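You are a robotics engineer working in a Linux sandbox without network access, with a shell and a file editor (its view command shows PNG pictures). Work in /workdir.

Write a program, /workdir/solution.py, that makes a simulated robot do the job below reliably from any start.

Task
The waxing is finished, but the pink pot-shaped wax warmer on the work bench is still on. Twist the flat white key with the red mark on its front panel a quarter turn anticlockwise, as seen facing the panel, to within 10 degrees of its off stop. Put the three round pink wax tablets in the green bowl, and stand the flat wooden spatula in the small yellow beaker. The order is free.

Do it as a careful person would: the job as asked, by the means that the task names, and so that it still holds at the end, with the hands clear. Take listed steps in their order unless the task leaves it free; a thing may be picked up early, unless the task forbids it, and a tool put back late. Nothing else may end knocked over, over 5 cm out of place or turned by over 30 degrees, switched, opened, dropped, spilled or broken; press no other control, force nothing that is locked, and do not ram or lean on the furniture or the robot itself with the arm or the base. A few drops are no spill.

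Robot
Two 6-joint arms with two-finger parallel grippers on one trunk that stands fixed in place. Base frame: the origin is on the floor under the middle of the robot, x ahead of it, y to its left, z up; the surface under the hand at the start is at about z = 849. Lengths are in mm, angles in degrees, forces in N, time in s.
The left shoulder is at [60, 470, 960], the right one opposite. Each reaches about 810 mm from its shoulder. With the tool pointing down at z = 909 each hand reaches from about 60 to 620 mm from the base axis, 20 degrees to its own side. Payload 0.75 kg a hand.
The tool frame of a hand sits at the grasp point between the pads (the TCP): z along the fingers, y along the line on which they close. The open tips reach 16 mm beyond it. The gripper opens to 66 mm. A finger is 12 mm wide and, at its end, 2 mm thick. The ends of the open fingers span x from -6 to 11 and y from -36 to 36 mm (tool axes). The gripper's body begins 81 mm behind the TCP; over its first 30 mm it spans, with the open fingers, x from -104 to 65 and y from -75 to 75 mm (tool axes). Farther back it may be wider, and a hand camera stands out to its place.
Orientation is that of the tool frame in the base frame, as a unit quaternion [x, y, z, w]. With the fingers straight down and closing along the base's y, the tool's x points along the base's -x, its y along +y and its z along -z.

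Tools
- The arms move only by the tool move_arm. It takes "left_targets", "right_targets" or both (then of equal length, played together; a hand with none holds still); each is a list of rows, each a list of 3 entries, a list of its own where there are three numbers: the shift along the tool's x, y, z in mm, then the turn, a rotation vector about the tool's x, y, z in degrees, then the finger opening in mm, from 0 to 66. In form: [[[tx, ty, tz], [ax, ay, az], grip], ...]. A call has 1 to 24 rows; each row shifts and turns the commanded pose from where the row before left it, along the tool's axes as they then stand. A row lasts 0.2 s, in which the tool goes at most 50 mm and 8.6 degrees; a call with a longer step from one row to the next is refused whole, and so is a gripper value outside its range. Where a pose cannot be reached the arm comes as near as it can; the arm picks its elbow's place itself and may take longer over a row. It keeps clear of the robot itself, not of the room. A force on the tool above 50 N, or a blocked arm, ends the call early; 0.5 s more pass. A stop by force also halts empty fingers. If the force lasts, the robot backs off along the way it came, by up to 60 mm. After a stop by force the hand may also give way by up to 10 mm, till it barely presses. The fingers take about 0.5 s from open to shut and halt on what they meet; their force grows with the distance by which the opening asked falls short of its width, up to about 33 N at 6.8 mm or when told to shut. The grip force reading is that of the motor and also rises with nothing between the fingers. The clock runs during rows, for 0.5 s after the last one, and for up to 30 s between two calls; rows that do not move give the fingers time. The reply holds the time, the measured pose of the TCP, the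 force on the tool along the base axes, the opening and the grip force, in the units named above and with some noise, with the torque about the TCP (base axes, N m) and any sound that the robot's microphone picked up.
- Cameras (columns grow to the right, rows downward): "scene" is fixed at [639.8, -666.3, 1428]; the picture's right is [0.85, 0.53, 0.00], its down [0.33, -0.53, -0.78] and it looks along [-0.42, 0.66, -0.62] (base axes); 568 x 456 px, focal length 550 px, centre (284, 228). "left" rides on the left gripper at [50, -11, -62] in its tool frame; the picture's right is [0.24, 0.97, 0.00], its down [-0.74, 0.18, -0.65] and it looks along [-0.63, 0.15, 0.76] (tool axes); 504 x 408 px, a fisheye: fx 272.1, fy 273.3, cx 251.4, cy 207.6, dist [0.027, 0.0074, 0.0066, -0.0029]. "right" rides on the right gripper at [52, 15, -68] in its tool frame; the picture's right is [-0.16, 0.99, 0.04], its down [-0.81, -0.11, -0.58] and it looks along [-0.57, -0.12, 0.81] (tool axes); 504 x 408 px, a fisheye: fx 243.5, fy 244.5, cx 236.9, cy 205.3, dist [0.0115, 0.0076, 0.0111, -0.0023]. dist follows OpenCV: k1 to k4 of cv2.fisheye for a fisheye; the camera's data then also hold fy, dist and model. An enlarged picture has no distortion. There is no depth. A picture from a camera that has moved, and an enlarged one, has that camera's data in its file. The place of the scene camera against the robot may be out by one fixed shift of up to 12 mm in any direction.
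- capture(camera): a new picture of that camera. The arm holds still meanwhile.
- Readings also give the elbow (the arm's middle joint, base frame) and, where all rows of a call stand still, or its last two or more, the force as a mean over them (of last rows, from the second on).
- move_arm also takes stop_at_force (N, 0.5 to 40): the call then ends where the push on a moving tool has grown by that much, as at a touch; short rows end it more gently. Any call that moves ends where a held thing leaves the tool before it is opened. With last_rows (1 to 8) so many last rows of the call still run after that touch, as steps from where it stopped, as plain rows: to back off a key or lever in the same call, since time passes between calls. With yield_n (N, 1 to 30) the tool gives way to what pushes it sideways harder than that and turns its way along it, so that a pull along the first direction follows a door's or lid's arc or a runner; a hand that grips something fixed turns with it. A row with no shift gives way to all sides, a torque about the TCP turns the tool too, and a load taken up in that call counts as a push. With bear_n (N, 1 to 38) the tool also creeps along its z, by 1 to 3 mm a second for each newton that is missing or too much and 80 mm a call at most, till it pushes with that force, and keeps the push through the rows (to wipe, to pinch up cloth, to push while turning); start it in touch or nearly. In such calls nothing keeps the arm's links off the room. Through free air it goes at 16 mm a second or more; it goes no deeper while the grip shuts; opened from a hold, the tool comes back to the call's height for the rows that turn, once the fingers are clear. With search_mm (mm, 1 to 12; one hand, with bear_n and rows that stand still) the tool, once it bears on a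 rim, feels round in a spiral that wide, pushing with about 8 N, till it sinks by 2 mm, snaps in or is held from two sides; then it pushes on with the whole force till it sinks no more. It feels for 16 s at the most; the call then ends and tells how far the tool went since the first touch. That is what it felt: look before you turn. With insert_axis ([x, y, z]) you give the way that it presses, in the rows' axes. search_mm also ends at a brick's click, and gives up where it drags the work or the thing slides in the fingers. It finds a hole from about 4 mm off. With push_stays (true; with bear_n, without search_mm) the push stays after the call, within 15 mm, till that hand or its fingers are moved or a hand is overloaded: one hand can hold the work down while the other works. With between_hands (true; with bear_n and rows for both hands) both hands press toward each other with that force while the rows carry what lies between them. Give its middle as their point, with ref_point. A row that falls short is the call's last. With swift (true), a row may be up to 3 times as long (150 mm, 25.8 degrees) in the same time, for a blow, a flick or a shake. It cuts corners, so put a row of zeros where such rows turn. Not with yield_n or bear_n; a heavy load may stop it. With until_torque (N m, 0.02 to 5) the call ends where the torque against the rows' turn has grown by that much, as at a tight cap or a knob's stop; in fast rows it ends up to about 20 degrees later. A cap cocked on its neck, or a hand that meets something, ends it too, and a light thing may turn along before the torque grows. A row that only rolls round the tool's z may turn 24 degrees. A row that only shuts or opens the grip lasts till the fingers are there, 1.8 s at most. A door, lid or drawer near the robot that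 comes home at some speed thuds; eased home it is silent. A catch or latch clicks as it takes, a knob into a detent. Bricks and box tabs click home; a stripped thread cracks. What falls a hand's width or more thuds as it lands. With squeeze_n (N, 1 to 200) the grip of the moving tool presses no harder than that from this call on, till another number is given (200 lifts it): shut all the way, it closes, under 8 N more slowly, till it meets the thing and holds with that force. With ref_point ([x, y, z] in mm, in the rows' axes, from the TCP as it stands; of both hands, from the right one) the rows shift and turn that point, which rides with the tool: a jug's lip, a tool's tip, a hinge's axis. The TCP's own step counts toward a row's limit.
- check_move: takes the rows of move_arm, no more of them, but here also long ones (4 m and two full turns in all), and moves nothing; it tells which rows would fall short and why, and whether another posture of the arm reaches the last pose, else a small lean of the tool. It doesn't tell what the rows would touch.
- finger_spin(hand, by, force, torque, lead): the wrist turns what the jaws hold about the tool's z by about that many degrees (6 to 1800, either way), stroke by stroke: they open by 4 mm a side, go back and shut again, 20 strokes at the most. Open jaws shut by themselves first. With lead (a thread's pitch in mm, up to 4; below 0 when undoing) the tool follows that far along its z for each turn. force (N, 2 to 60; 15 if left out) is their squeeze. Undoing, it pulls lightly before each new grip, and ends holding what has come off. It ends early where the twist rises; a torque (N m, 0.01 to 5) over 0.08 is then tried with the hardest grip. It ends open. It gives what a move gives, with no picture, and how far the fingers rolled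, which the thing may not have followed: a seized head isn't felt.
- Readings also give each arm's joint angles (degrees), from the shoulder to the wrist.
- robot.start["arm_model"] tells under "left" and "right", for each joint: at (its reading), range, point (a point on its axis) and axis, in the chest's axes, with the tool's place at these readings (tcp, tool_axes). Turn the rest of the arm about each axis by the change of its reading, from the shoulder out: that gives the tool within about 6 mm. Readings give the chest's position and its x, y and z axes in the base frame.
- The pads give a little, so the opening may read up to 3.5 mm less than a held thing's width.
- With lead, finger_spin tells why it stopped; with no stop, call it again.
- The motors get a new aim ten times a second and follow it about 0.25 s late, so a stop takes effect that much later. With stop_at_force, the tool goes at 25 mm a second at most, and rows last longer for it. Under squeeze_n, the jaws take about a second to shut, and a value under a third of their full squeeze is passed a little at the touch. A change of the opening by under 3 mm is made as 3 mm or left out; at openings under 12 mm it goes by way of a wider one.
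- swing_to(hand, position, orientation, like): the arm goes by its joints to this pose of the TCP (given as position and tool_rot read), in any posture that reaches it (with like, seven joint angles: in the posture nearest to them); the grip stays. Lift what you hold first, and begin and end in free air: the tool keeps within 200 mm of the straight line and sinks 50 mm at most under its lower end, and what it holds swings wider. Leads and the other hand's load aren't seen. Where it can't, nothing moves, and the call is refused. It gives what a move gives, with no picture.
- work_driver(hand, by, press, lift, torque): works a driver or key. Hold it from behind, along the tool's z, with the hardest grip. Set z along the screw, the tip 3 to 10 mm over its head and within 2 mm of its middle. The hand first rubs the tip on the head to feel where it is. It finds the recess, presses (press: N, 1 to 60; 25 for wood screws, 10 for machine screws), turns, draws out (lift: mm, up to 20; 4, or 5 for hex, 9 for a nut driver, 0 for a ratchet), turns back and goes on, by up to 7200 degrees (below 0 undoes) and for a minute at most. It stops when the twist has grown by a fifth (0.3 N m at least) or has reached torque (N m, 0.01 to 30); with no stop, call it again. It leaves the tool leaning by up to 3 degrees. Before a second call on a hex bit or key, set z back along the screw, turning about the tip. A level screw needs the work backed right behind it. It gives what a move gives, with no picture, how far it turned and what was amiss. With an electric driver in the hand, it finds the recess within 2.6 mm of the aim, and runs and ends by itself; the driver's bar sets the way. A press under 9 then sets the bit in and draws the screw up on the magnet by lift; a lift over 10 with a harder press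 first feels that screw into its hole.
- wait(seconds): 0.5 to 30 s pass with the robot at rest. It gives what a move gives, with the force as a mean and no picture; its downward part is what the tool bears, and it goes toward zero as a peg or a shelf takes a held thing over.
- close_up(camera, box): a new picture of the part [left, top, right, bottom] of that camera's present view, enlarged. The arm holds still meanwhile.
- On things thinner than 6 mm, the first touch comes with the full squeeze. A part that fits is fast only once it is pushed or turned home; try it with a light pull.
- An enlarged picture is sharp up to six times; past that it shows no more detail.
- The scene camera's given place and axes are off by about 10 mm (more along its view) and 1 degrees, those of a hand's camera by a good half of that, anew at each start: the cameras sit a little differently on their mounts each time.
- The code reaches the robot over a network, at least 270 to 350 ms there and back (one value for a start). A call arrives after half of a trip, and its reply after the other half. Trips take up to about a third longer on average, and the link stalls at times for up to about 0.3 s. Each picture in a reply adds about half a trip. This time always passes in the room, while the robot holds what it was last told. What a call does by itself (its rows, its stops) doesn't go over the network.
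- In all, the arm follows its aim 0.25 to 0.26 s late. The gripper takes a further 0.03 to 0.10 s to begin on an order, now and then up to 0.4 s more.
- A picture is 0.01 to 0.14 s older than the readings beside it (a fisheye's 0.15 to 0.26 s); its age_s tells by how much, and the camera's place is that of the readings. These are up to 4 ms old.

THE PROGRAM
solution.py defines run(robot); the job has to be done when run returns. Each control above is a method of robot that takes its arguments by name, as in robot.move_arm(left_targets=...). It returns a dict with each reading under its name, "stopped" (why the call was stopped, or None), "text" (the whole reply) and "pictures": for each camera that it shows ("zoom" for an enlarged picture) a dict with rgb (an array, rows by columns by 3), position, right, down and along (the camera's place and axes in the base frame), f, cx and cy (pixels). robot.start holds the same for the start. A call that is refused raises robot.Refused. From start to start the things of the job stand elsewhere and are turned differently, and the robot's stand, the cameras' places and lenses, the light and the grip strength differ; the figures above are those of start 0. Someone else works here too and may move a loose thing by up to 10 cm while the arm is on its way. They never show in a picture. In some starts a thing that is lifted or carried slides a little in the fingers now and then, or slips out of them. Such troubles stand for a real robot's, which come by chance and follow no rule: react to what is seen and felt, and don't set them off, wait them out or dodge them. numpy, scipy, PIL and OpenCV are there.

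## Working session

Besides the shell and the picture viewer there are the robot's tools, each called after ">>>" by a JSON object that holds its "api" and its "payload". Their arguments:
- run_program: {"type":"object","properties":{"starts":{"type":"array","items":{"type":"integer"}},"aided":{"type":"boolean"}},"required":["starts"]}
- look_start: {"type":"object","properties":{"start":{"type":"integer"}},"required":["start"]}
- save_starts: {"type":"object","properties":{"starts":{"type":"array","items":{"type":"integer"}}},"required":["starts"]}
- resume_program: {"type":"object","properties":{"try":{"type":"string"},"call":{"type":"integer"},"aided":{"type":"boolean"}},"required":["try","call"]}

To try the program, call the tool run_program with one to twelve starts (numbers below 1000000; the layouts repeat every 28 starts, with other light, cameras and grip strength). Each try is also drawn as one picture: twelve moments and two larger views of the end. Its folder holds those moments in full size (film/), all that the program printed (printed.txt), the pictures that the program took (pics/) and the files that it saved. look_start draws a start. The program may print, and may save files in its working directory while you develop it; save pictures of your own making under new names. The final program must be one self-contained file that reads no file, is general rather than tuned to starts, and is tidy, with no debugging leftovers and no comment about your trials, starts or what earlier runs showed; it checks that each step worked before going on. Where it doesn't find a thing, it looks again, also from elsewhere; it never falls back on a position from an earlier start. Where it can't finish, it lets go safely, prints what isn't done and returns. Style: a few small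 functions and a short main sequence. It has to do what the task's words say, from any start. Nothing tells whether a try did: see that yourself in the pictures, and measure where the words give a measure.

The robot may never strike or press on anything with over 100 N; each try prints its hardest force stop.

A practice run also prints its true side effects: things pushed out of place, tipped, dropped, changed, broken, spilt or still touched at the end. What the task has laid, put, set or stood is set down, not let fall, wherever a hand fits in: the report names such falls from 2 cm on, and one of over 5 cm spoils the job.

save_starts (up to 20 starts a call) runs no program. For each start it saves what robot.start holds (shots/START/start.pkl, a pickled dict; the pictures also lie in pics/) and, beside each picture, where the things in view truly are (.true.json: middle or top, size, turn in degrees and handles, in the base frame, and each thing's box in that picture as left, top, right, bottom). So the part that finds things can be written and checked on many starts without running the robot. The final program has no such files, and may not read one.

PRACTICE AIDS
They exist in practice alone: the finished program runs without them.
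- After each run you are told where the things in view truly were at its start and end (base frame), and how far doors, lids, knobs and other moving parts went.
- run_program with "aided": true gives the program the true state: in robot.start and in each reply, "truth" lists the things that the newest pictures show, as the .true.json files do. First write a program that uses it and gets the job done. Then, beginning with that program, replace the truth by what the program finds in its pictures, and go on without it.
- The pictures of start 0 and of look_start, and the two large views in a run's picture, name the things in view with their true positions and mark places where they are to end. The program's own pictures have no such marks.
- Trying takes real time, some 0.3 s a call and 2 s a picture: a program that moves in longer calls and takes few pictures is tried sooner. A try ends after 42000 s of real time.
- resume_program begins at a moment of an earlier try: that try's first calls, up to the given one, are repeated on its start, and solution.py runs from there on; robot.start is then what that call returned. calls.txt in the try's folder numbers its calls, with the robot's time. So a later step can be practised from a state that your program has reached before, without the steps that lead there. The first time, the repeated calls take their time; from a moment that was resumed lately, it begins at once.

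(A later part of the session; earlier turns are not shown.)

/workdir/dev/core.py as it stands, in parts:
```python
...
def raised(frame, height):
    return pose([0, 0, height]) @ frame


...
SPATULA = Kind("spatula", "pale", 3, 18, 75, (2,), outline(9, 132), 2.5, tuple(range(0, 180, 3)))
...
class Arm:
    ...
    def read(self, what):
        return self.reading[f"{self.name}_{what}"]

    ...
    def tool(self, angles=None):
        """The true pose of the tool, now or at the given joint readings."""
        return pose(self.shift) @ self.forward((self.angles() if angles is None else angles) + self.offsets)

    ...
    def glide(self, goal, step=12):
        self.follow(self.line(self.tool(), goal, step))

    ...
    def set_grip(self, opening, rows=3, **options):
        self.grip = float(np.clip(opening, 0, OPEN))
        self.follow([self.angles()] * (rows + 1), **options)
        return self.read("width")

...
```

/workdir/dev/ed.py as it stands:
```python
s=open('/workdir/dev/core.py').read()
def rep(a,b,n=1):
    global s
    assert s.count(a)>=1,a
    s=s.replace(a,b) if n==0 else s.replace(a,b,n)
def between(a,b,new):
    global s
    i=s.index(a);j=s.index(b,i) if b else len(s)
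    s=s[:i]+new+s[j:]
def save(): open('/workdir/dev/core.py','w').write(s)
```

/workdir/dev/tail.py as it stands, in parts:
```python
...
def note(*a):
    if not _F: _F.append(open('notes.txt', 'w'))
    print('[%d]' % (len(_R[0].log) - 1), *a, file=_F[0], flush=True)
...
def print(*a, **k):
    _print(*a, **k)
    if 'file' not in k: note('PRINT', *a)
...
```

```bash
cd /workdir; sed -n 520,1100p dev/core.py
```

```text
        self.things[WARMER] = self.find(WARMER, views, (350, -380), (730, 380), least=0.3) or self.things[WARMER]
        for kind in (BOWL, BEAKER):
            self.things[kind] = self.find(kind, views, *BENCH_AREA, least=0.45) or self.things[kind]
        self.things[SPATULA] = self.find(SPATULA, views, *BENCH_AREA, least=0.9 if self.standing else 0.7)
        self.standing = self.standing and not self.things[SPATULA]
        tablets = [tablet for tablet in self.find(TABLET, views, *BENCH_AREA, count=TABLETS + 2, least=0.45)
                   if all(apart(tablet, bowl) > 45 for bowl in self.things[BOWL]) and self.heights[tuple(cells(tablet[:2, 3]))] <= 20]
        self.things[TABLET] = tablets[:TABLETS - self.stowed]

    def map_heights(self, views):
        """Work out how high the other things stand: no view shows bare bench through them."""
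        blocked = [~(overlay(views, "wood", grid(XS, YS, self.level + z)) > 0.2) for z in range(5, 230, 10)]
        heights = cv2.medianBlur(np.uint8(10 * np.cumprod(blocked, axis=0).sum(axis=0)), 3)
        for kind, place in self.loose():
            heights[footprint(apply(place, solid_points(kind)), 20)] = 0
        for place in self.things[WARMER]:
            heights[footprint(apply(place, [POT_TOP]), POT_TOP[0] + 35) & (heights > POT_TOP[2])] = POT_TOP[2]
        on_bench = self.inset(grid(XS, YS, self.level)) > 0
        self.heights = cv2.dilate(heights, np.ones((3, 3))) * (self.inset(grid(XS, YS, self.level)) > 25)
        self.free_spots = grid(XS, YS, self.level)[::4, ::4][distance_transform_edt(on_bench & (heights == 0), CELL)[::4, ::4] > 45]

    def inset(self, points):
        """How far points lie inside the bench's front edge."""
        return apply(inv(self.edge), points)[..., 0]

    def loose(self):
        return [(kind, place) for kind in LOOSE for place in self.things[kind]]

    def the(self, kind):
        if not self.things[kind]:
            raise Setback(f"no {kind.name} is in sight")
        return self.things[kind][0]

    def room(self, target=None):
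        """A function that gives the distance from points to the nearest thing on the bench, apart from the target."""
        heights = self.heights
        for place in self.things[WARMER]:
            if place is target:
                heights = heights * ~footprint(apply(place, solid_points(WARMER)), 45)
        for kind, place in self.loose():
            if place is not target:
                top, margin = (150, 35) if kind is BEAKER and self.standing else (kind.height, 0)
                heights = np.maximum(heights, top * footprint(apply(place, solid_points(kind)), margin))
        distance = distance_transform_edt(np.arange(0, 300, CELL) >= heights[..., None], sampling=CELL) - CELL / 2
        origin = np.array([XS[0], YS[0], self.level])
        return lambda points: map_coordinates(distance, ((points - origin) / CELL).T, order=1, mode="nearest").min()


# ---------------------------------------------------------------- planning and travel

def clearance(arm, bench, room, tools, openings):
    """The least distance of the hand and its load from the things, and that of the hand's body from the bench."""
    body, load = arm.body_points(), arm.load_points()
    bodies = np.vstack([apply(tool, body) for tool in tools])
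    rest = np.vstack([apply(tool, np.vstack([finger_points(opening, -1), finger_points(opening, 1), load]))
                      for tool, opening in zip(tools, np.broadcast_to(openings, len(tools)))])
    return np.array([min(room(bodies), room(rest)), bodies[:, 2].min() - bench.level])


def headroom(arm, bench, tool):
    """How high the fingertips and the load are above the bench."""
    return apply(tool, np.vstack([[0, 0, TIP_Z], arm.load_points()]))[:, 2].min() - bench.level


def choose(options, bench, openings, target=None):
    """Of options (cost, arm, tool poses), the arm and poses of the cheapest that is in reach and keeps clear."""
    best, least, room = None, np.inf, bench.room(target)
    for cost, arm, tools in sorted(options, key=lambda option: option[0]):
        slack = arm.slack(tools) if cost < least else -1
        cost += max(0, 20 - slack)
        if slack > 0 and cost < least:
            gaps = clearance(arm, bench, room, tools, openings)
            cost += 0.25 * np.sum(np.maximum(0, 22 - gaps) ** 2)
            if gaps.min() > 1 and cost < least:
                best, least = (arm, tools), cost
                choose.info = (round(cost), arm.name, 'slack %.0f gap %.0f/%.0f' % (slack, *gaps), arm.angles_for(tools[-1]), tools[-1][:3, 2] * 100)  # DEV
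    note('   choose', *(choose.info if best else 'X'))
    if best is None:
        raise OutOfReach("there is no way to get the hand there")
    return best


def travel(arm, bench, goal):
    """Go to a pose in free air, rising on the way as far as the things between need."""
    start, room, opening = arm.tool(), bench.room(), max(arm.grip, arm.read("width"))
    for height in np.arange(min(start[2, 3], goal[2, 3]), bench.level + 380, 15):
        over = [raised(end, max(0, height - end[2, 3])) for end in (start, goal)]
        across = arm.arc(*over)
        tools = [arm.tool(angles) for angles in across]
        if min(*clearance(arm, bench, room, tools, opening), *[headroom(arm, bench, tool) for tool in tools]) > 25:
            return arm.follow(arm.line(start, over[0], 20)[:-1] + across + arm.line(over[1], goal, 20)[1:])
    raise Setback(f"the {arm.name} arm has no clear way")


def lower(arm, goal, heights):
    """Come down to a pose in stages, each of which takes up the error that the joints' friction left."""
    E = []  # DEV
    for height in heights:
        arm.glide(raised(goal, height), step=3 + abs(height) / 3)
        E.append((arm.tool() - raised(goal, height))[:3, 3])  # DEV
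    note('   lower', heights, *E, arm.read('force'))


def park(arms, bench, but=None):
    for arm in arms:
        if arm is not but and norm((arm.tool() - arm.viewpoint(*PARK))[:3, 3]) > 50:
            travel(arm, bench, arm.viewpoint(*PARK))


# ---------------------------------------------------------------- looking

def first_look(arms, bench):
    """Look over the bench from many poses, calibrate the arms by those pictures and take stock."""
    views = []
    for arm in arms:
        arm.swing(arm.viewpoint(*PARK))
    for arm in arms:
        for viewpoint in HIGH_VIEWS + LOW_VIEWS:
            arm.swing(arm.viewpoint(*viewpoint))
            views.append(arm.look())
        arm.swing(arm.viewpoint(*PARK))
    calibrate(arms, views)
    bench.level = bench_level(views, bench.level)
    bench.edge = bench_edge(views, bench.level)
    note('level', bench.level, *[np.r_[arm.offsets, arm.shift, (inv(arm.bracket) @ arm.camera)[:3, 3]] for arm in arms])
    bench.take_stock([view.sort_colours(bench.level) for view in views])
    bench.map_heights(views)


def look_round(arms, bench):
    views = []
    for arm in sorted(arms, key=lambda arm: -apart(arm.tool(), arm.viewpoint(*PARK))):
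        for viewpoint in HIGH_VIEWS[::-1]:
            travel(arm, bench, arm.viewpoint(*viewpoint))
            views.append(arm.look().sort_colours(bench.level))
        park([arm], bench)
    bench.take_stock(views)


def facing(tool, point, seen_at):
    """The pose, turned like the tool, that has the point at seen_at in its own frame."""
    return pose(point, tool[:3, :3]) @ pose(-np.asarray(seen_at))


def check_place(arm, bench, kind, place, span):
    """See where a thing stands now, and where the bowl and the beaker do if they are near."""
    view = arm.look().sort_colours(bench.level)
    for other, spot in bench.loose():
        if other in (BOWL, BEAKER) and other is not kind and apart(spot, place) < 280:
            bench.refind(other, view, spot, 110)
    if not bench.refind(kind, view, place, span):
        raise Setback(f"the {kind.name} is not where it was seen")
    return view


def wall_colour(view, bench, kind, colour):
    """The ratings for a colour round the inner wall of a container, just inside its rim."""
    ring = 0.87 * np.array(kind.edge)[None, :, 0] + [0, 0, kind.height - 4]
    return view.sample(view.colours[colour], apply(bench.the(kind), ring))[0]


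def check_inside(arm, bench, kind, earlier):
    """Before letting go: the wall of the container has to show round the load."""
    wall = wall_colour(arm.look().sort_colours(bench.level, earlier.plain), bench, kind, kind.colour)
    note('   inside', np.sum(wall > 0.4), np.sum(wall <= 0.4))
    if np.sum(wall <= 0.4) > np.sum(wall > 0.4):
        raise Setback(f"the {arm.load.name} is not in the {kind.name}")


def look_into(arm, bench, kind):
    """Look down into a container with the empty hand."""
    place = bench.the(kind)
    options = [(slant, arm, [facing(leaning(arm.bearing(place), slant), apply(place, [0, 0, kind.height]), (0, 0, 120))])
               for slant in range(-10, 31, 10)]
    arm.grip = OPEN
    travel(arm, bench, *choose(options, bench, OPEN)[1])
    return check_place(arm, bench, kind, place, 110)


# ---------------------------------------------------------------- picking up and setting down

def holds(arm, kind, place):
    """Costs and poses, in the frame of a thing, for the point between the fingertips that grip it."""
    if kind is TABLET:
        return [(lean / 2 + lean ** 2 / 20 + abs(yaw) / 8, leaning(arm.bearing(place) + yaw, lean, [0, 0, 7]) @ pose([0, 0, 6.5]))
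                for yaw, lean in product(range(-150, 151, 15), range(0, 33, 8))]
    return [(abs(lean - 12) + flip / 12,
             pose(turn("z", end) @ [55, 0, PAD_HALF * np.sin(np.radians(lean))], turn("ZYZ", [end, 180 + lean, flip])))
            for end, flip, lean in product((0, 180), (0, 180), (0, 6, 12, 20, 28, 36))]


def grasps(arm, bench, kind, place):
    """Ways to take a thing, as options whose poses are the one to look from and the one to grip at."""
    tips = [(PAD_X, side * (kind.width / 2 + 12), TIP_Z) for side in (-1, 1)]
    options = []
    for cost, hold in holds(arm, kind, place):
        tool = place @ hold @ pose([-PAD_X, 0, -TIP_Z])
        over_edge = max(0, 12 - bench.inset(apply(tool, tips)).min())
        repeats = sum(apart(tool, grip) < 25 and norm(spin_of(inv(tool) @ grip)) < 25 for grip in bench.grips)
        options.append((cost + 2 * over_edge + 12 * repeats, arm, [facing(tool, place[:3, 3], (-15, 0, 70 + kind.radius)), tool]))
    return options


def feel_bench(arm):
    """Go down in small steps until the fingertips rest on the bench."""
    start = arm.tool()[2, 3]
    for depth in range(6, 16, 3):
        arm.glide(raised(arm.tool(), -6 if depth == 6 else -3), 2)
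        note('   touch', depth, '%.1f' % (arm.tool()[2, 3] - start), arm.read('force'))
        if arm.tool()[2, 3] > start - depth + 4.5:
            return
    raise Setback("the fingertips do not meet the bench")


def pick_up(arm, bench, kind, place):
    """Take a thing off the bench, looking at it from above and once more from close by."""
    opening = kind.width + GRIP_GAP
    arm.grip = OPEN
    travel(arm, bench, choose(grasps(arm, bench, kind, place), bench, opening, place)[1][0])
    check_place(arm, bench, kind, place, 30)
    hold = inv(place) @ choose(grasps(arm, bench, kind, place), bench, opening, place)[1][1]
    travel(arm, bench, raised(place @ hold, 55))
    lower(arm, place @ hold, [35])
    check_place(arm, bench, kind, place, 6)
    choose([(0, arm, [place @ hold])], bench, opening, place)
    arm.grip = opening
    lower(arm, place @ hold, [20, 10, 4, 1])
    feel_bench(arm)
    width = arm.set_grip(0, rows=4, squeeze_n=200 if kind is SPATULA else 15)
    note('   width', width, arm.read('gripper_force'))
    if not -9 < width - kind.width < 4:
        arm.set_grip(opening)
        raise Setback(f"the fingers have missed the {kind.name}")
    arm.load, arm.held, arm.origin = kind, inv(hold), place
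    bench.things[kind] = [other for other in bench.things[kind] if other is not place]
    arm.glide(raised(arm.tool(), 45))
    note('   lifted', arm.read('width'), arm.read('gripper_force'))


def let_go(arm):
    arm.load = None
    arm.set_grip(arm.read("width") + 4, rows=2)
    arm.set_grip(arm.grip + 6, rows=2)


def set_aside(arm, bench, cost=lambda spot: 0):
    """Lay the load on a free spot of the bench, turned as it lay before and not far from there."""
    options = [(cost(spot) + norm(spot - arm.origin[:3, 3]) / 10, arm, [raised(pose(spot, arm.origin[:3, :3]) @ inv(arm.held), 1)])
               for spot in bench.free_spots]
    goal, = choose(options, bench, arm.read("width") + 10)[1]
    travel(arm, bench, raised(goal, 45))
    lower(arm, goal, [20, 6, 0])
    bench.things[arm.load].insert(0, raised(goal @ arm.held, -1))
    let_go(arm)
    arm.glide(raised(goal, 45))


def nearest_first(arms, place):
    return sorted(arms, key=lambda arm: norm(arm.shoulder - place[:3, 3]))


def fetch(arm, helper, bench, kind):
    """Get a thing into the arm's hand; the helper first brings it nearer if that is easier."""
    place = bench.the(kind)
    bench.tried.append(place.copy())
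    relayed = [(cost + 40, helper, tools) for cost, _, tools in grasps(helper, bench, kind, place)]
    first, (_, grip) = choose(grasps(arm, bench, kind, place) + relayed, bench, kind.width + GRIP_GAP, place)
    try:
        if first is helper:
            park([arm], bench)
            pick_up(helper, bench, kind, place)
            set_aside(helper, bench, lambda spot: max(norm(spot - arm.shoulder), 570))
        park([helper], bench)
        pick_up(arm, bench, kind, bench.the(kind))
    finally:
        bench.grips.append(grip)


def bring_over(arm, bench, kind, options):
    """Carry the load to a container and see where that stands now; give the view and the poses for putting it in."""
    place, rise = bench.the(kind), 0
    for _ in range(5):
        tools = choose(options(arm, bench, place), bench, arm.read("width") + 10, place)[1]
        travel(arm, bench, raised(tools[0], rise))
        before, view = place.copy(), arm.look().sort_colours(bench.level)
        seen = bench.refind(kind, view, place, 110)
        if seen and apart(before, place) < 15:
            return view, [place @ inv(before) @ tool for tool in tools[1:]]
        rise = 0 if seen else min(rise + 70, 110)
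    raise Setback(f"the {kind.name} is not where it was seen")


def crowding(arm, tool, kind, place):
    """By how much the hand's body comes nearer to a container than it should."""
    rim = apply(place, solid_points(kind))
    return max(0, 18 - norm(apply(tool, arm.body_points())[:, None] - rim, axis=-1).min())


# ---------------------------------------------------------------- the tablets

def bowl_options(arm, bench, bowl):
    """Ways to lay the held tablet in the bowl: the first on its floor, the others side by side on that one."""
    offset, height = (0, -20, 20)[bench.stowed], BOWL_FLOOR + TABLET.height * (1.5 if bench.stowed else 0.5)
    level_lean, middle = np.degrees(np.arcsin(-arm.held[0, 2])), apply(arm.held, [0, 0, TABLET.height / 2])
    options = []
    for yaw, lean in product(range(-120, 121, 15), range(-8, 33, 8)):
        heading, tilt = arm.bearing(bowl) + yaw, abs(lean - level_lean)
        spot = apply(bowl, turn("z", heading) @ [offset, 0, height + 2 + tilt / 3])
        goal = leaning(heading, lean, spot) @ pose(-middle)
        toward_rim = max(0, abs(offset - 0.6 * lean) - 20)
        cost = abs(yaw) / 4 + tilt + 3 * toward_rim + 4 * crowding(arm, goal, BOWL, bowl)
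        options += [(cost + slant, arm, [facing(leaning(heading, slant), apply(bowl, [0, 0, BOWL.height]), (0, 60, 45)), goal])
                    for slant in (0, 10, 20)]
    return options


def count_new_tablet(arm, bench):
    """Count one more tablet as stowed if clearly less of the bowl's inside shows than before; tell whether it does."""
    view, span = look_into(arm, bench, BOWL), np.arange(-BOWL.radius, BOWL.radius + 1)
    mouth = grid(span, span, BOWL.height)
    green = view.sample(view.colours[BOWL.colour], apply(bench.the(BOWL), mouth))
    covered = np.sum((green < 0.4) & (norm(mouth[..., :2], axis=-1) < BOWL.radius - 6))
    note('   filling', covered)
    if covered < bench.covered + 200:
        return False
    bench.stowed, bench.covered = bench.stowed + 1, covered
    return True


def stow_tablets(arms, bench):
    arm, helper = nearest_first(arms, bench.the(BOWL))
    if bench.tried and bench.stowed + len(bench.things[TABLET]) < TABLETS:
        count_new_tablet(arm, bench)  # one that slipped may have landed in the bowl
    while bench.stowed < TABLETS:
        fetch(arm, helper, bench, TABLET)
        view, (goal,) = bring_over(arm, bench, BOWL, bowl_options)
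        lower(arm, goal, [70, 35, 15, 5, 0])
        check_inside(arm, bench, BOWL, view)
        let_go(arm)
        arm.glide(raised(goal, 70))
        if not count_new_tablet(arm, bench):
            raise Setback("the tablet does not show in the bowl")


# ---------------------------------------------------------------- the spatula

def beaker_options(arm, bench, beaker):
    """Ways to stand the held spatula in the beaker, leaning away from the hand: look, start and end of the way in."""
    held = arm.held if arm.held[:3, 0] @ arm.held[:3, 3] < 0 else arm.held @ pose([0, 0, 0], turn("z", 180))
    mouth, options = apply(beaker, [0, 0, BEAKER.height]), []
    for yaw, lean, tilt in product(range(-150, 151, 15), (17, 24), (0, 15, 30, 45)):
        foot = [22 - 78 * np.tan(np.radians(lean)), 0, BEAKER_FLOOR + 3]
        frame = beaker @ pose([0, 0, 0], turn("z", arm.bearing(beaker) + yaw))
        goal = frame @ pose(foot, turn("y", lean - 90)) @ pose([SPATULA.radius, 0, -1.5]) @ inv(held)
        over = pose(frame[:3, :3] @ [-foot[0], 0, BEAKER.height + 18]) @ goal
        above = facing(frame @ pose([0, 0, 0], turn("y", -tilt)) @ inv(held), mouth, (0, 60, 140))
        slant = np.degrees(np.arccos(unit((above @ arm.camera)[:3, 3] - mouth)[2]))
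        options.append((abs(yaw) / 10 + lean + slant + 3 * crowding(arm, goal, BEAKER, beaker), arm, [above, over, goal]))
    return options


def put_in_beaker(arm, bench):
    view, (over, goal) = bring_over(arm, bench, BEAKER, beaker_options)
    try:
        travel(arm, bench, raised(over, 15))
    finally:
        bench.standing = True  # also if it slips, until it is seen lying on the bench
    lower(arm, over, [0, -12, -45])
    lower(arm, goal, [25, 10, 3, 0])
    check_inside(arm, bench, BEAKER, view)
    let_go(arm)
    arm.set_grip(45)
    arm.glide(raised(arm.tool() @ pose([0, 0, -70]), 15))


def stand_spatula(arms, bench):
    arm, helper = nearest_first(arms, bench.the(BEAKER))
    if not bench.standing:
        fetch(arm, helper, bench, SPATULA)
        put_in_beaker(arm, bench)
    wall = wall_colour(look_into(arm, bench, BEAKER), bench, BEAKER, "amber")
    note('   wall', np.sort(wall)[:4] / np.nanmedian(wall) * 100)
    bench.standing = np.sum(wall < 0.3 * np.nanmedian(wall)) >= 2
    if not bench.standing:
        raise Setback("the spatula does not show against the beaker's wall")


# ---------------------------------------------------------------- the key

def mark_rays(view, near):
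    """Directions in which a close view shows the red mark: a small red patch with white all round it."""
    scale = view.focal[0] / norm(near - view.pose()[:3, 3])
    tone = np.log(cv2.GaussianBlur(view.rgb.astype(np.float32), (0, 0), 0.25 * scale) + 8)
    red = tone[..., 0] - tone[..., 1]
    stands_out = cv2.morphologyEx(red, cv2.MORPH_TOPHAT, np.ones((int(5 * scale),) * 2))
    stands_out *= cv2.morphologyEx(tone[..., 1], cv2.MORPH_BLACKHAT, np.ones((int(5 * scale),) * 2)) > 0.2
    peak = cv2.GaussianBlur(stands_out, (0, 0), scale).argmax()
    _, patches = cv2.connectedComponents(np.uint8(stands_out >= 0.45 * stands_out.flat[peak]))
    pixels = np.argwhere(patches == patches.flat[peak])[:, ::-1]
    note('   mark', '%.2f %.1f' % (stands_out.flat[peak], len(pixels) / scale ** 2))
    if stands_out.flat[peak] < 0.4 or not 8 < len(pixels) / scale ** 2 < 70:
        raise Setback("the red mark on the key is not in sight")
    return view.rays(pixels) @ view.pose()[:3, :3].T


def key_grip(face, slope, swing, angle):
    """The tool's pose on the key when its mark points that far clockwise from off."""
    along = turn("ZY", [swing, slope])[:, 0]
    across = unit(np.cross(turn("x", angle)[:, 1], along))
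    return face @ pose(KEY_PIVOT, np.column_stack([np.cross(across, along), across, along])) @ pose([0, 0, 4 - TIP_Z])


def plan_twist(arms, bench, face, angle, like=None):
    """The arm for the key, two poses to look from and the poses along the twist, best turned like a given pose."""
    options, angles = [], np.linspace(angle, -KEY_PLAY, 5)
    flanks = turn("x", angles[:, None])[:, :, 2] @ face[:3, :3].T
    for slope, swing in product(range(25, 44, 2), range(-32, 33, 4)):
        upright = key_grip(face, slope, swing, 90)
        looks = [facing(upright, face[:3, 3], seen_at) for seen_at in ((25, -28, 70), (-5, 4, 55))]
        twist = [key_grip(face, slope, swing, part) for part in angles]
        ready = twist[0] @ pose([0, 0, -35])
        askew = np.degrees(np.arcsin(abs(flanks @ upright[:3, 2])))
        change = 0 if like is None else norm(spin_of(inv(like) @ upright))
        options += [(10 * askew.max() + 2 * askew[0] + change, arm, [*looks, ready, *twist]) for arm in arms]
    arm, tools = choose(options, bench, [KEY_WIDE] * 2 + [KEY_CLEAR] * 6, bench.the(WARMER))
    return arm, tools[:2], tools[3:]


def read_key(arm, face, looks):
    """From two close views: the pose of the key's face and how far the mark points clockwise from off."""
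    eyes, sights = [], []
    for tool in looks:
        arm.grip = KEY_WIDE
        arm.swing(tool)
        view = arm.look_closely(face[:3, 3], 38)
        rays = mark_rays(view, face[:3, 3])
        eyes.append(view.pose()[:3, 3])
        sights.append(np.eye(3) - np.outer(*[unit(rays.mean(axis=0))] * 2))
    mark = np.linalg.solve(sum(sights), sum(sight @ eye for sight, eye in zip(sights, eyes)))
    if norm(sights[0] @ (mark - eyes[0])) > 2 or norm(mark - face[:3, 3]) > 35:
        raise Setback("the two views of the key do not agree")
    axis = face[:3, 0]
    patch = apply(inv(face), eyes[-1] + rays * ((mark - eyes[-1]) @ axis / (rays @ axis))[:, None])
    _, left, up = np.linalg.svd(patch - patch.mean(axis=0), full_matrices=False)[2][0]
    angle = (np.degrees(np.arctan2(up, left)) + 25) % 180 - 25
    middle = mark - MARK_OFFSET * face[:3, :3] @ turn("x", angle)[:, 1]
    note('   key', middle, 'miss %.1f' % norm(sights[0] @ (mark - eyes[0])), 'angle %.1f' % angle, 'from guess', middle - face[:3, 3])
    return pose(middle, face[:3, :3]), angle


def twist_key(arm, twist, squeeze):
    """Take the key by its flanks, turn it and swing the arm off to the side."""
    arm.grip = 24
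    arm.swing(twist[0] @ pose([0, 0, -35]))
    E = [(inv(twist[0]) @ arm.tool())[:3, 3]]  # DEV
    for back in (22, 12, 5, 0):
        arm.glide(twist[0] @ pose([0, 0, -back]), 3 + back / 4)
        E.append((inv(twist[0]) @ arm.tool())[:3, 3])  # DEV
    note('   near', *E)
    gripped = arm.set_grip(0, rows=4, squeeze_n=squeeze) > 3
    note('   width', arm.read('width'), arm.read('gripper_force'))
    if gripped:
        tools = [arm.tool() @ inv(twist[0]) @ tool for tool in twist]
        with suppress(Setback):
            arm.follow([arm.angles()] + [angles for pair in zip(tools, tools[1:]) for angles in arm.line(*pair, 5)[1:]])
    note('   roll', (inv(twist[-1]) @ arm.tool())[:3, 3], spin_of(inv(twist[-1]) @ arm.tool()), arm.read('width'))
    arm.robot.capture(camera=arm.name)  # DEV
    arm.set_grip(KEY_CLEAR if gripped else KEY_WIDE)
    arm.follow(arm.angles() - np.outer(np.linspace(0, 4, 7), [np.sign(arm.shoulder[1]), 0, 0, 0, 0, 0]))


def switch_off(arms, bench):
    face = bench.the(WARMER) @ pose(KEY_FACE)
    arm, looks, _ = plan_twist(arms, bench, face, 90)
    park(arms, bench, but=arm)
    arm.grip = KEY_WIDE
    travel(arm, bench, raised(looks[0], 20))
    for squeeze in (18, 30, None):
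        face, angle = read_key(arm, face, looks)
        bench.the(WARMER)[:2, 3] = apply(face, -np.array(KEY_FACE))[:2]
        if angle < 6:
            return
        if squeeze:
            _, looks, twist = plan_twist([arm], bench, face, angle, like=looks[0])
            twist_key(arm, twist, squeeze)
    raise Setback(f"the key is still {angle:.0f} degrees from off")


# ---------------------------------------------------------------- the job

def draw_back(arms, bench):
    """Lift the hands straight up, clear of the things, and lay down what they hold."""
    for arm in arms:
        if not arm.load and arm.grip < 20:
            arm.set_grip(arm.read("width") + 12)
        rise = BEAKER.height + 20 - headroom(arm, bench, arm.tool())
        if rise > 0:
            arm.glide(raised(arm.tool(), rise))
        if arm.load:
            set_aside(arm, bench)
        arm.grip = OPEN


def attempt(steps, arms, bench):
    """Take the steps in turn; tell whether all of them worked. A picture that can't be evaluated is a setback too."""
    try:
        for step in steps:
            note(step.__name__)
            step(arms, bench)
        return True
    except (Setback, arms[0].robot.Refused, ValueError, cv2.error) as trouble:
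        print(f"Setback: {trouble}")
        return False


def main(robot):
    arms, bench = [Arm(robot, "left"), Arm(robot, "right")], Bench()
    robot.arms = arms  # DEV
    jobs = {stow_tablets: "put the wax tablets in the bowl", switch_off: "switch the wax warmer off",
            stand_spatula: "stand the spatula in the beaker"}
    if not any(attempt([first_look], arms, bench) for _ in range(3)):
        print(f"Not done: {', '.join(jobs.values())}.")
        return
    for job, aim in jobs.items():
        if not any(attempt(steps, arms, bench) for steps in [[job]] + [[draw_back, look_round, job]] * RETRIES):
            print(f"Not done: {aim}.")
            attempt([draw_back], arms, bench)
    attempt([park], arms, bench)
```

```bash
cd /workdir; grep -n "width\|touch\|choose.*left.*-100" runs/015_start149/notes.txt | sed -n 20,120p; cat dev/t17.py; cat dev/t16.py; cat dev/pk.py; cat dev/build.sh; ls runs/015_start149/pics | head -80
```

```text
84:[161]    touch 9 -3.0 [-0.3, -2.3, 26.0]
85:[162]    width 45.8 15.0
99:[190]    choose 8 left slack 40 gap 32/76 [-58.7  18.3 109.2  -1.8  51.6 -59. ] [   0.    0. -100.]
100:[190]    choose 8 left slack 40 gap 32/76 [-58.7  18.3 109.2  -1.8  51.6 -59. ] [   0.    0. -100.]
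103:[193]    choose 8 left slack 40 gap 33/76 [-59.   18.2 109.3  -1.8  51.6 -59. ] [   0.    0. -100.]
107:[197]    choose 0 left slack 40 gap 32/76 [-58.8  18.2 109.4  -1.8  51.5 -58.8] [   0.    0. -100.]
109:[202]    touch 6 -2.0 [3.1, -4.1, 22.5]
110:[203]    touch 9 -1.9 [2.0, -1.8, 27.7]
111:[204]    width 45.8 12.6
125:[232]    choose 11 left slack 39 gap 28/76 [-59.1  17.5 110.3  -1.8  51.3  90.2] [  -0.   -0. -100.]
126:[232]    choose 11 left slack 39 gap 28/76 [-59.1  17.5 110.3  -1.8  51.3  90.2] [  -0.   -0. -100.]
129:[236]    choose 11 left slack 39 gap 31/76 [-58.5  17.4 110.4  -1.8  51.2  75.2] [  -0.   -0. -100.]
133:[240]    choose 0 left slack 39 gap 32/76 [-58.6  17.3 110.6  -1.8  51.2  75.2] [  -0.   -0. -100.]
135:[245]    touch 6 -1.9 [2.2, -6.5, 21.2]
136:[246]    touch 9 -2.0 [0.2, -3.0, 27.0]
137:[247]    width 49.2 15.2
151:[276]    choose 11 left slack 39 gap 40/76 [-58.4  17.  110.9  -1.8  51.1 -88.9] [   0.    0. -100.]
152:[276]    choose 11 left slack 39 gap 40/76 [-58.4  17.  110.9  -1.8  51.1 -88.9] [   0.    0. -100.]
155:[279]    choose 11 left slack 39 gap 40/76 [-58.5  17.1 110.8  -1.8  51.1 -88.9] [   0.    0. -100.]
159:[283]    choose 0 left slack 39 gap 40/76 [-58.5  17.1 110.8  -1.8  51.1 -88.9] [   0.    0. -100.]
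161:[288]    touch 6 -1.9 [1.0, -2.2, 21.1]
162:[289]    touch 9 -1.8 [1.6, -2.9, 28.3]
163:[290]    width 49.6 12.6
177:[318]    choose 15 left slack 39 gap 29/76 [-59.2  16.5 111.6  -1.8  50.9 120.3] [  -0.   -0. -100.]
178:[318]    choose 15 left slack 39 gap 29/76 [-59.2  16.5 111.6  -1.8  50.9 120.3] [  -0.   -0. -100.]
181:[322]    choose 15 left slack 39 gap 26/76 [-58.7  16.7 111.3  -1.8  51.  120.3] [  -0.   -0. -100.]
185:[326]    choose 0 left slack 39 gap 25/76 [-58.5  16.6 111.5  -1.8  50.9 120.4] [  -0.   -0. -100.]
187:[331]    touch 6 -2.3 [3.5, -6.2, 19.0]
188:[332]    touch 9 -2.2 [1.2, -3.3, 25.7]
189:[333]    width 47.6 12.6
203:[362]    choose 18 left slack 39 gap 25/76 [-58.3  16.6 111.6  -1.8  50.9 -29.1] [   0.   -0. -100.]
204:[362]    choose 18 left slack 39 gap 25/76 [-58.3  16.6 111.6  -1.8  50.9 -29.1] [   0.   -0. -100.]
207:[365]    choose 20 left slack 39 gap 26/76 [-58.1  16.1 112.2  -1.8  50.8 -59. ] [   0.    0. -100.]
211:[369]    choose 0 left slack 39 gap 28/76 [-58.4  16.3 111.9  -1.8  50.8 -59.2] [   0.    0. -100.]
213:[374]    touch 6 -1.7 [1.1, 0.9, 16.6]
214:[375]    touch 9 -1.8 [2.5, -2.6, 28.4]
215:[376]    width 50.0 13.2
229:[404]    choose 20 left slack 39 gap 26/76 [-58.   16.4 111.7  -1.8  50.9 -59. ] [   0.    0. -100.]
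230:[404]    choose 20 left slack 39 gap 26/76 [-58.   16.4 111.7  -1.8  50.9 -59. ] [   0.    0. -100.]
233:[407]    choose 20 left slack 39 gap 27/76 [-58.2  16.3 111.9  -1.8  50.8 -59. ] [   0.    0. -100.]
237:[411]    choose 0 left slack 39 gap 27/76 [-58.3  16.3 111.9  -1.8  50.8 -59. ] [   0.    0. -100.]
239:[416]    touch 6 -2.4 [4.2, -5.2, 20.1]
240:[417]    touch 9 -2.4 [1.5, -3.4, 27.9]
241:[418]    width 45.0 15.8
252:[435]    width 8.8 16.5
269:[459]    touch 6 -2.1 [4.5, 7.8, 14.7]
270:[460]    touch 9 -2.1 [2.1, 2.3, 15.4]
271:[461]    width 16.8 32.7
# feasibility of grasps for displaced things, on real height maps
import sys;sys.path.insert(0,'/workdir/dev')
from t16 import *
import cv2,time
m=core(True);rng=np.random.default_rng(0)
def world(r):
    f='/workdir/runs/%s/world.pkl'%r
    if not os.path.exists(f) or os.environ.get('NEW'):
        arms,S,V,L,lv=cached(m,r);b=m.Bench();b.level=lv;b.edge=m.bench_edge(S,lv);b.take_stock([v.sort_colours(lv) for v in S]);b.map_heights(S)
        pickle.dump((L[0][2],{k:v for k,v in vars(b).items() if k in('level','edge','heights','free_spots')},{k.name:v for k,v in b.things.items()}),open(f,'wb'))
    st,d,T=pickle.load(open(f,'rb'));b=m.Bench();vars(b).update(d);b.things={k:T[k.name] for k in b.things}
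    arms=[m.Arm(types.SimpleNamespace(start=st),n) for n in('left','right')]
    for a,c in zip(arms,pickle.load(open('/workdir/runs/%s/cal.pkl'%r,'rb'))): a.offsets,a.shift,a.camera=c
    return arms,b
def displaced(b,k,p,n):
    p0=p.copy();room=b.room(p)
    for _ in range(n):
        a=rng.uniform(0,7);p[:]=p0;p[:2,3]+=rng.uniform(50,100)*np.array([np.cos(a),np.sin(a)]);S=m.apply(p,m.solid_points(k))
        if room(S)>=5 and b.inset(S).min()>0: yield p
    p[:]=p0
if __name__=='__main__':
  tot=bad=0
  for r in sys.argv[1:]:
    arms,b=world(r);o=[]
    for k,p in b.loose():
        if k in(m.TABLET,m.SPATULA) and (b.inset(p[:3,3])>140 or k is m.SPATULA):
            for q in displaced(b,k,p,12):
                ok=False
                for a in (arms if k is m.TABLET else arms[::-1]):
                    try: m.choose(m.grasps(a,b,k,q),b,k.width+15,q);ok=True;break
                    except m.OutOfReach: pass
                tot+=1;bad+=not ok
                if not ok:o.append('%s%s room %.0f'%(k.name[-7:],m.apply(np.linalg.inv(b.the(m.WARMER)),q[:3,3])[:2].round(),b.room(q)(m.apply(q,m.solid_points(k)))))
    print(r,*o,flush=True)
  print(bad,tot)
# cache calibrations of logged runs
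import sys,os,re,glob;sys.path.insert(0,'/workdir/dev')
from replay import *
import numpy as np
def cached(m,r):
    run='/workdir/runs/'+r;f=run+'/cal.pkl'
    if os.path.exists(f):
        C=pickle.load(open(f,'rb'));old=m.calibrate
        def cal(arms,S):
            for a,c in zip(arms,C): a.offsets,a.shift,a.camera=c
        m.calibrate=cal;arms,S,V,L=views(m,run);m.calibrate=old
    else:
        arms,S,V,L=views(m,run);pickle.dump([(a.offsets,a.shift,a.camera) for a in arms],open(f,'wb'))
    return arms,S,V,L,float(re.search(r'level ([\d.]+)',open(run+'/notes.txt').read())[1])
if __name__=='__main__':
    m=core(True)
    for r in sys.argv[1:]:
        arms,S,V,L,lv=cached(m,r);b=m.Bench();b.level=lv
        W=b.find(m.WARMER,[v.sort_colours(lv) for v in S],(350,-380),(730,380),least=0.3)[0]
        greys=[np.where(v.hidden(),np.nan,np.log(v.rgb[...,1]+np.float32(8))) for v in S]
        xs=np.arange(120,400,2.5);out=[]
        for yaw in range(-9,10):
            P=m.grid(xs,np.arange(-340,340,2.5),lv)@m.turn('z',yaw).T
            maps=np.array([v.sample(g,P) for v,g in zip(S,greys)])
            sl=np.nan_to_num(np.clip(np.gradient(maps,axis=(1,2)),-.06,.06))
            a=(sl.sum(axis=1)**2-(sl**2).sum(axis=1)).mean(axis=(0,2))
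            a/=((np.isfinite(maps).sum(axis=0)-1)*(sl**2).sum(axis=1)).mean(axis=(0,2))+1e-4
            out.append(np.correlate(a,np.repeat([-1,1],20)))
        out=np.array(out);k,i=np.unravel_index(out.argmax(),out.shape);x=xs[i+20];yaw=k-9
        print(r,'edge %.0f yaw %d score %.2f | warmer yaw %.1f dist %.0f'%(x,yaw,out.max(),m.spin_of(W)[2],(m.turn('z',-yaw)@W[:3,3])[0]-x),flush=True)
"""python3 dev/pk.py out cols scale RUN:call,call ..."""
import sys;sys.path.insert(0,'/workdir/dev')
from replay import *
from mont import *
import cv2
ims=[]
for a in sys.argv[4:]:
    r,c=a.split(':');L=load('/workdir/runs/'+r)
    for i in map(int,c.split(',')):
        im=list(L[i][2]['pictures'].values())[0]['rgb'][...,::-1].copy();cv2.putText(im,'%s %d'%(r,i),(4,16),0,.55,(0,255,255),1);ims.append(im)
mont(ims,sys.argv[1],int(sys.argv[2]),float(sys.argv[3]))
cd /workdir; cat dev/core.py dev/tail.py > solution.py
for j in "$@"; do echo "def $j(*a): pass" >> solution.py; done
python3 -c "import solution"
000_left.json
000_left.png
000_right.json
000_right.png
000_scene.json
000_scene.png
006_left.json
006_left.png
010_left.json
010_left.png
014_left.json
014_left.png
017_left.json
017_left.png
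021_left.json
021_left.png
024_left.json
024_left.png
028_left.json
028_left.png
033_left.json
033_left.png
038_right.json
038_right.png
042_right.json
042_right.png
045_right.json
045_right.png
049_right.json
049_right.png
053_right.json
053_right.png
056_right.json
056_right.png
060_right.json
060_right.png
064_right.json
064_right.png
069_left.json
069_left.png
074_left.json
074_left.png
079_left.json
079_left.png
082_left.json
082_left.png
086_left.json
086_left.png
089_left.json
089_left.png
094_right.json
094_right.png
098_right.json
098_right.png
101_right.json
101_right.png
105_right.json
105_right.png
110_left.json
110_left.png
114_left.json
114_left.png
127_left.json
127_left.png
134_left.json
134_left.png
141_left.json
141_left.png
145_left.json
145_left.png
149_left.json
149_left.png
162_left.json
162_left.png
169_left.json
169_left.png
176_left.json
176_left.png
179_left.json
179_left.png
```

View /workdir/runs/015_start149/film.png

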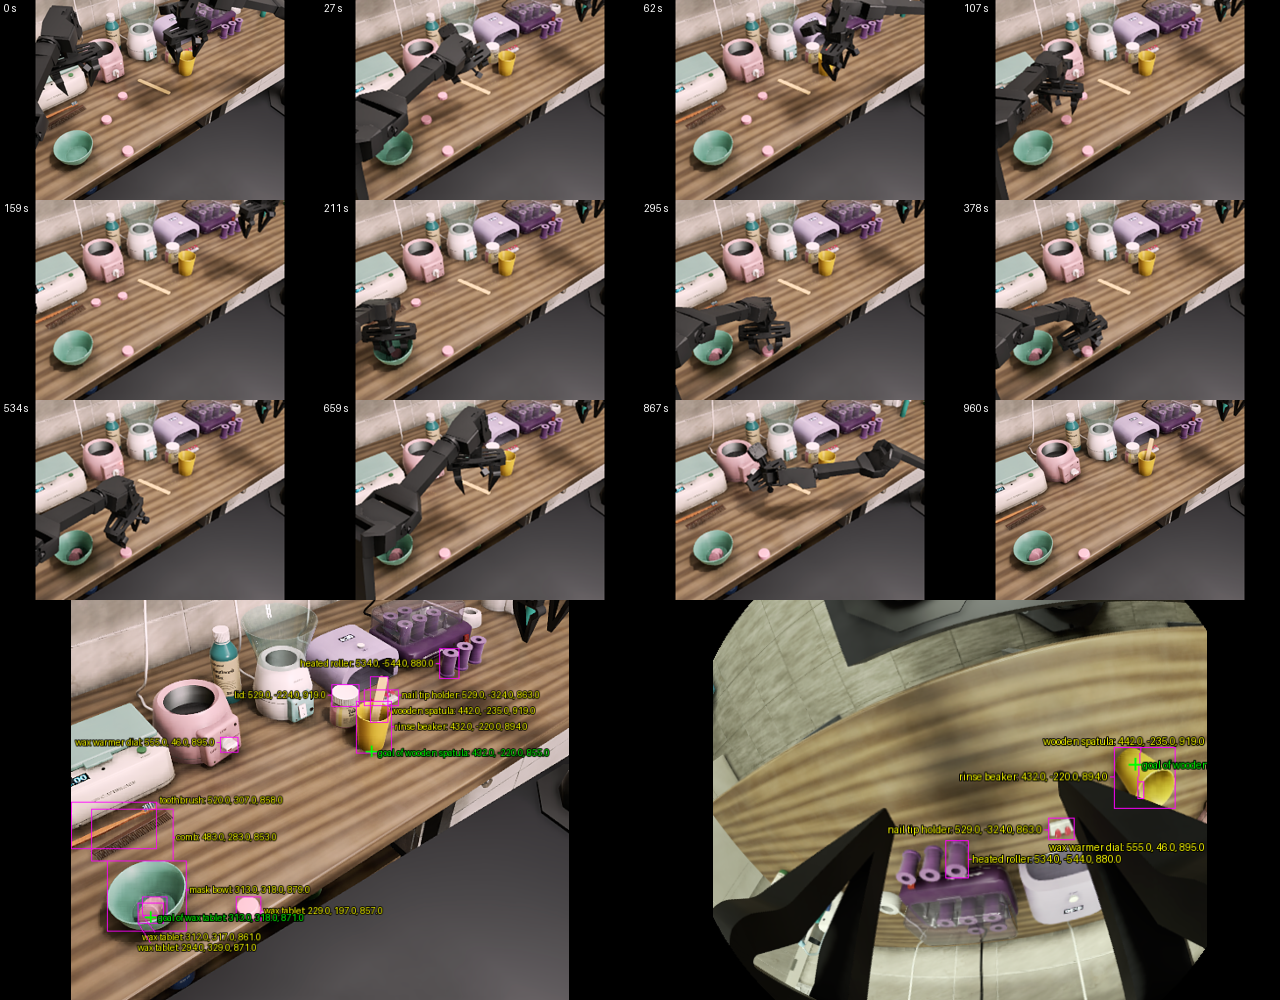

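```bash
cd /workdir; cat > dev/t21.py <<'E'
import re,glob,numpy as np
rows=[]
for f in sorted(glob.glob('runs/01[1-9]*/notes.txt')):
    L=open(f).read().splitlines()
    for i,l in enumerate(L):
        if ' width ' in l and 'touch' in L[i-1]:
            j=i-1
            while 'touch' in L[j]: j-=1
            f0=eval(L[j][L[j].rindex('['):]);f1=eval(L[i-1][L[i-1].rindex('['):])
            d,z=L[i-1].split()[2:4]
            w=float(l.split()[2])
            k=j
            while 'find' not in L[k]:k-=1
            rows.append((f1[2]-f0[2],float(d)+float(z),w,f.split('/')[1],L[k].split('find')[1]))
rows.sort()
for r in rows:
    if r[2]>25 and (r[0]>12 or r[2]>41): print('%.1f lead %.1f w %.1f %s %s'%r)
print(len(rows))
E
python3 dev/t21.py; grep -n "^16[0-4]\b" runs/015_start149/calls.txt | cut -c1-200; head -5 runs/015_start149/calls.txt | cut -c1-200
```

```text
7.5 lead 6.1 w 48.1 013_start133  wax tablet 1.00 [294.4  54.9 854.2] 0.0
9.3 lead 6.7 w 49.4 013_start133  wax tablet 1.00 [294.3  54.8 854.2] 0.0
12.1 lead 5.7 w 37.4 014_start125  wax tablet 1.00 [309.8   9.1 848.9] 0.0
12.4 lead 5.6 w 37.6 013_start130  wax tablet 1.00 [328.8 162.8 840. ] 0.0
12.4 lead 6.9 w 37.5 013_start130  wax tablet 1.00 [423.  153.3 840. ] 0.0
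12.4 lead 6.9 w 37.6 012_start120  wax tablet 1.00 [458.6 173.2 844.2] 0.0
12.5 lead 5.4 w 37.4 012_start116  wax tablet 1.00 [391.4  32.6 847.5] 0.0
12.6 lead 6.2 w 37.6 013_start136  wax tablet 1.00 [284.   25.6 840.5] 0.0
12.6 lead 5.8 w 37.8 013_start131  wax tablet 1.00 [252.1  94.5 855.2] 0.0
12.6 lead 6.2 w 37.7 012_start119  wax tablet 1.00 [303.5  -1.8 843.9] 0.0
12.7 lead 5.4 w 37.6 012_start115  wax tablet 1.00 [299.2  70.1 849.3] 0.0
12.7 lead 4.7 w 37.4 014_start142  wax tablet 1.00 [310.7 150.1 855.2] 0.0
12.8 lead 6.3 w 49.6 013_start133  wax tablet 1.00 [294.   54.7 854.2] 0.0
12.9 lead 7.2 w 38.0 015_start138  wax tablet 1.00 [459.3  49.  846.1] 0.0
13.0 lead 6.1 w 37.5 013_start128  wax tablet 1.00 [470.2  84.4 851.1] 0.0
13.1 lead 5.8 w 38.0 014_start138  wax tablet 1.00 [388.1  20.1 845.7] 0.0
13.2 lead 5.1 w 37.7 012_start118  wax tablet 0.99 [238.8 163.2 859. ] 0.0
13.2 lead 7.1 w 37.7 014_start145  wax tablet 1.00 [442.8  83.6 853.3] 0.0
13.2 lead 7.3 w 37.4 013_start132  wax tablet 1.00 [476.2 145.7 842.7] 0.0
13.2 lead 6.0 w 37.6 014_start133  wax tablet 1.00 [320.9 121.6 854.5] 0.0
13.2 lead 7.3 w 37.8 014_start141  wax tablet 1.00 [493.9 114.9 849.1] 0.0
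13.3 lead 7.3 w 37.4 013_start125  wax tablet 1.00 [309.4   8.9 849.8] 0.0
13.4 lead 6.9 w 37.7 013_start126  wax tablet 1.00 [318.3  97.1 858.4] 0.0
13.5 lead 7.2 w 37.4 014_start133  wax tablet 1.00 [525.7  77.3 854.5] 0.0
13.7 lead 6.8 w 37.4 015_start144  wax tablet 1.00 [301.1 -92.6 847.2] 0.0
13.8 lead 7.1 w 37.6 012_start118  wax tablet 1.00 [377.  145.7 859. ] 0.0
14.3 lead 6.5 w 37.8 014_start150  wax tablet 1.00 [404.8 174.  851.6] 0.0
14.6 lead 6.0 w 36.8 014_start137  wax tablet 1.00 [311.2 -22.8 858.5] 0.0
14.7 lead 6.6 w 37.6 013_start136  wax tablet 1.00 [287.5  97.1 840.5] 0.0
14.8 lead 6.9 w 37.4 013_start134  wax tablet 1.00 [ 372.9 -119.2  845.4] 0.0
15.2 lead 4.9 w 37.5 015_start143  wax tablet 1.00 [462.1  23.5 850.2] 0.0
15.3 lead 5.2 w 37.8 015_start146  wax tablet 1.00 [237.9 163.  857.4] 0.0
15.9 lead 7.2 w 37.4 014_start140  wax tablet 1.00 [471.8  94.6 849.6] 0.0
16.4 lead 6.3 w 37.8 013_start133  wax tablet 1.00 [321.  121.5 854.2] 0.0
17.8 lead 6.8 w 38.1 012_start121  wax tablet 1.00 [232.7 188.4 853. ] 0.0
19.2 lead 7.3 w 37.7 013_start126  wax tablet 1.00 [250.7 172.7 858.4] 0.0
19.3 lead 6.0 w 45.8 015_start149  wax tablet 1.00 [228.1 186.1 852.1] 0.0
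19.5 lead 5.3 w 37.4 014_start139  wax tablet 1.00 [418.4 -14.1 854. ] 0.0
19.9 lead 6.8 w 47.6 015_start149  wax tablet 0.98 [230.5 195.7 852.1] 0.0
20.2 lead 7.0 w 49.2 015_start149  wax tablet 0.99 [231.4 193.6 852.1] 0.0
20.5 lead 7.1 w 45.8 015_start149  wax tablet 1.00 [229.1 186.2 852.1] 0.0
20.8 lead 6.6 w 45.0 015_start149  wax tablet 1.00 [225.7 197.8 852.1] 0.0
21.3 lead 5.8 w 49.8 012_start121  wax tablet 0.97 [230.8 187.5 853. ] 0.0
22.0 lead 7.2 w 50.0 015_start149  wax tablet 1.00 [225.2 197.4 852.1] 0.0
22.4 lead 7.2 w 49.6 015_start149  wax tablet 1.00 [227.7 191.4 852.1] 0.0
179
160:160 287.7 s move_arm
161:161 289.0 s move_arm
162:162 295.4 s move_arm
163:163 298.3 s move_arm
164:164 301.1 s move_arm
1 2.7 s move_arm
2 7.2 s move_arm
3 9.4 s move_arm
4 10.4 s move_arm
5 10.7 s capture
```

```bash
cd /workdir/dev; cp core.py core_v6.py; cat > e30.py <<'E'
from ed import *
rep('''def pick_up(arm, bench, kind, place):''','''def shut_on(arm, kind):
    """Shut the fingers, easing off the bench as long as their tips stick on it; tell whether they hold the thing."""
    for _ in range(4):
        excess = arm.set_grip(0, rows=4, squeeze_n=200 if kind is SPATULA else 15) - kind.width
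        note('   width', arm.read('width'), arm.read('gripper_force'), arm.read('force'), arm.tool()[2, 3])
        if excess < 3:
            return excess > -9
        arm.glide(raised(arm.tool(), 3), 2)
    return False


def pick_up(arm, bench, kind, place):''')
rep('''    width = arm.set_grip(0, rows=4, squeeze_n=200 if kind is SPATULA else 15)
    note('   width', width, arm.read('gripper_force'))
    if not -9 < width - kind.width < 4:
''','''    if not shut_on(arm, kind):
''')
save()
E
python3 e30.py; sh build.sh; grep -h " width " ../runs/01[2-5]*/notes.txt | awk '{print int($3)}' | sort -n | uniq -c
```

```text
     29 8
      6 9
      3 10
     36 16
     14 17
      2 36
    112 37
      4 38
      3 45
      1 47
      1 48
      5 49
      1 50
```

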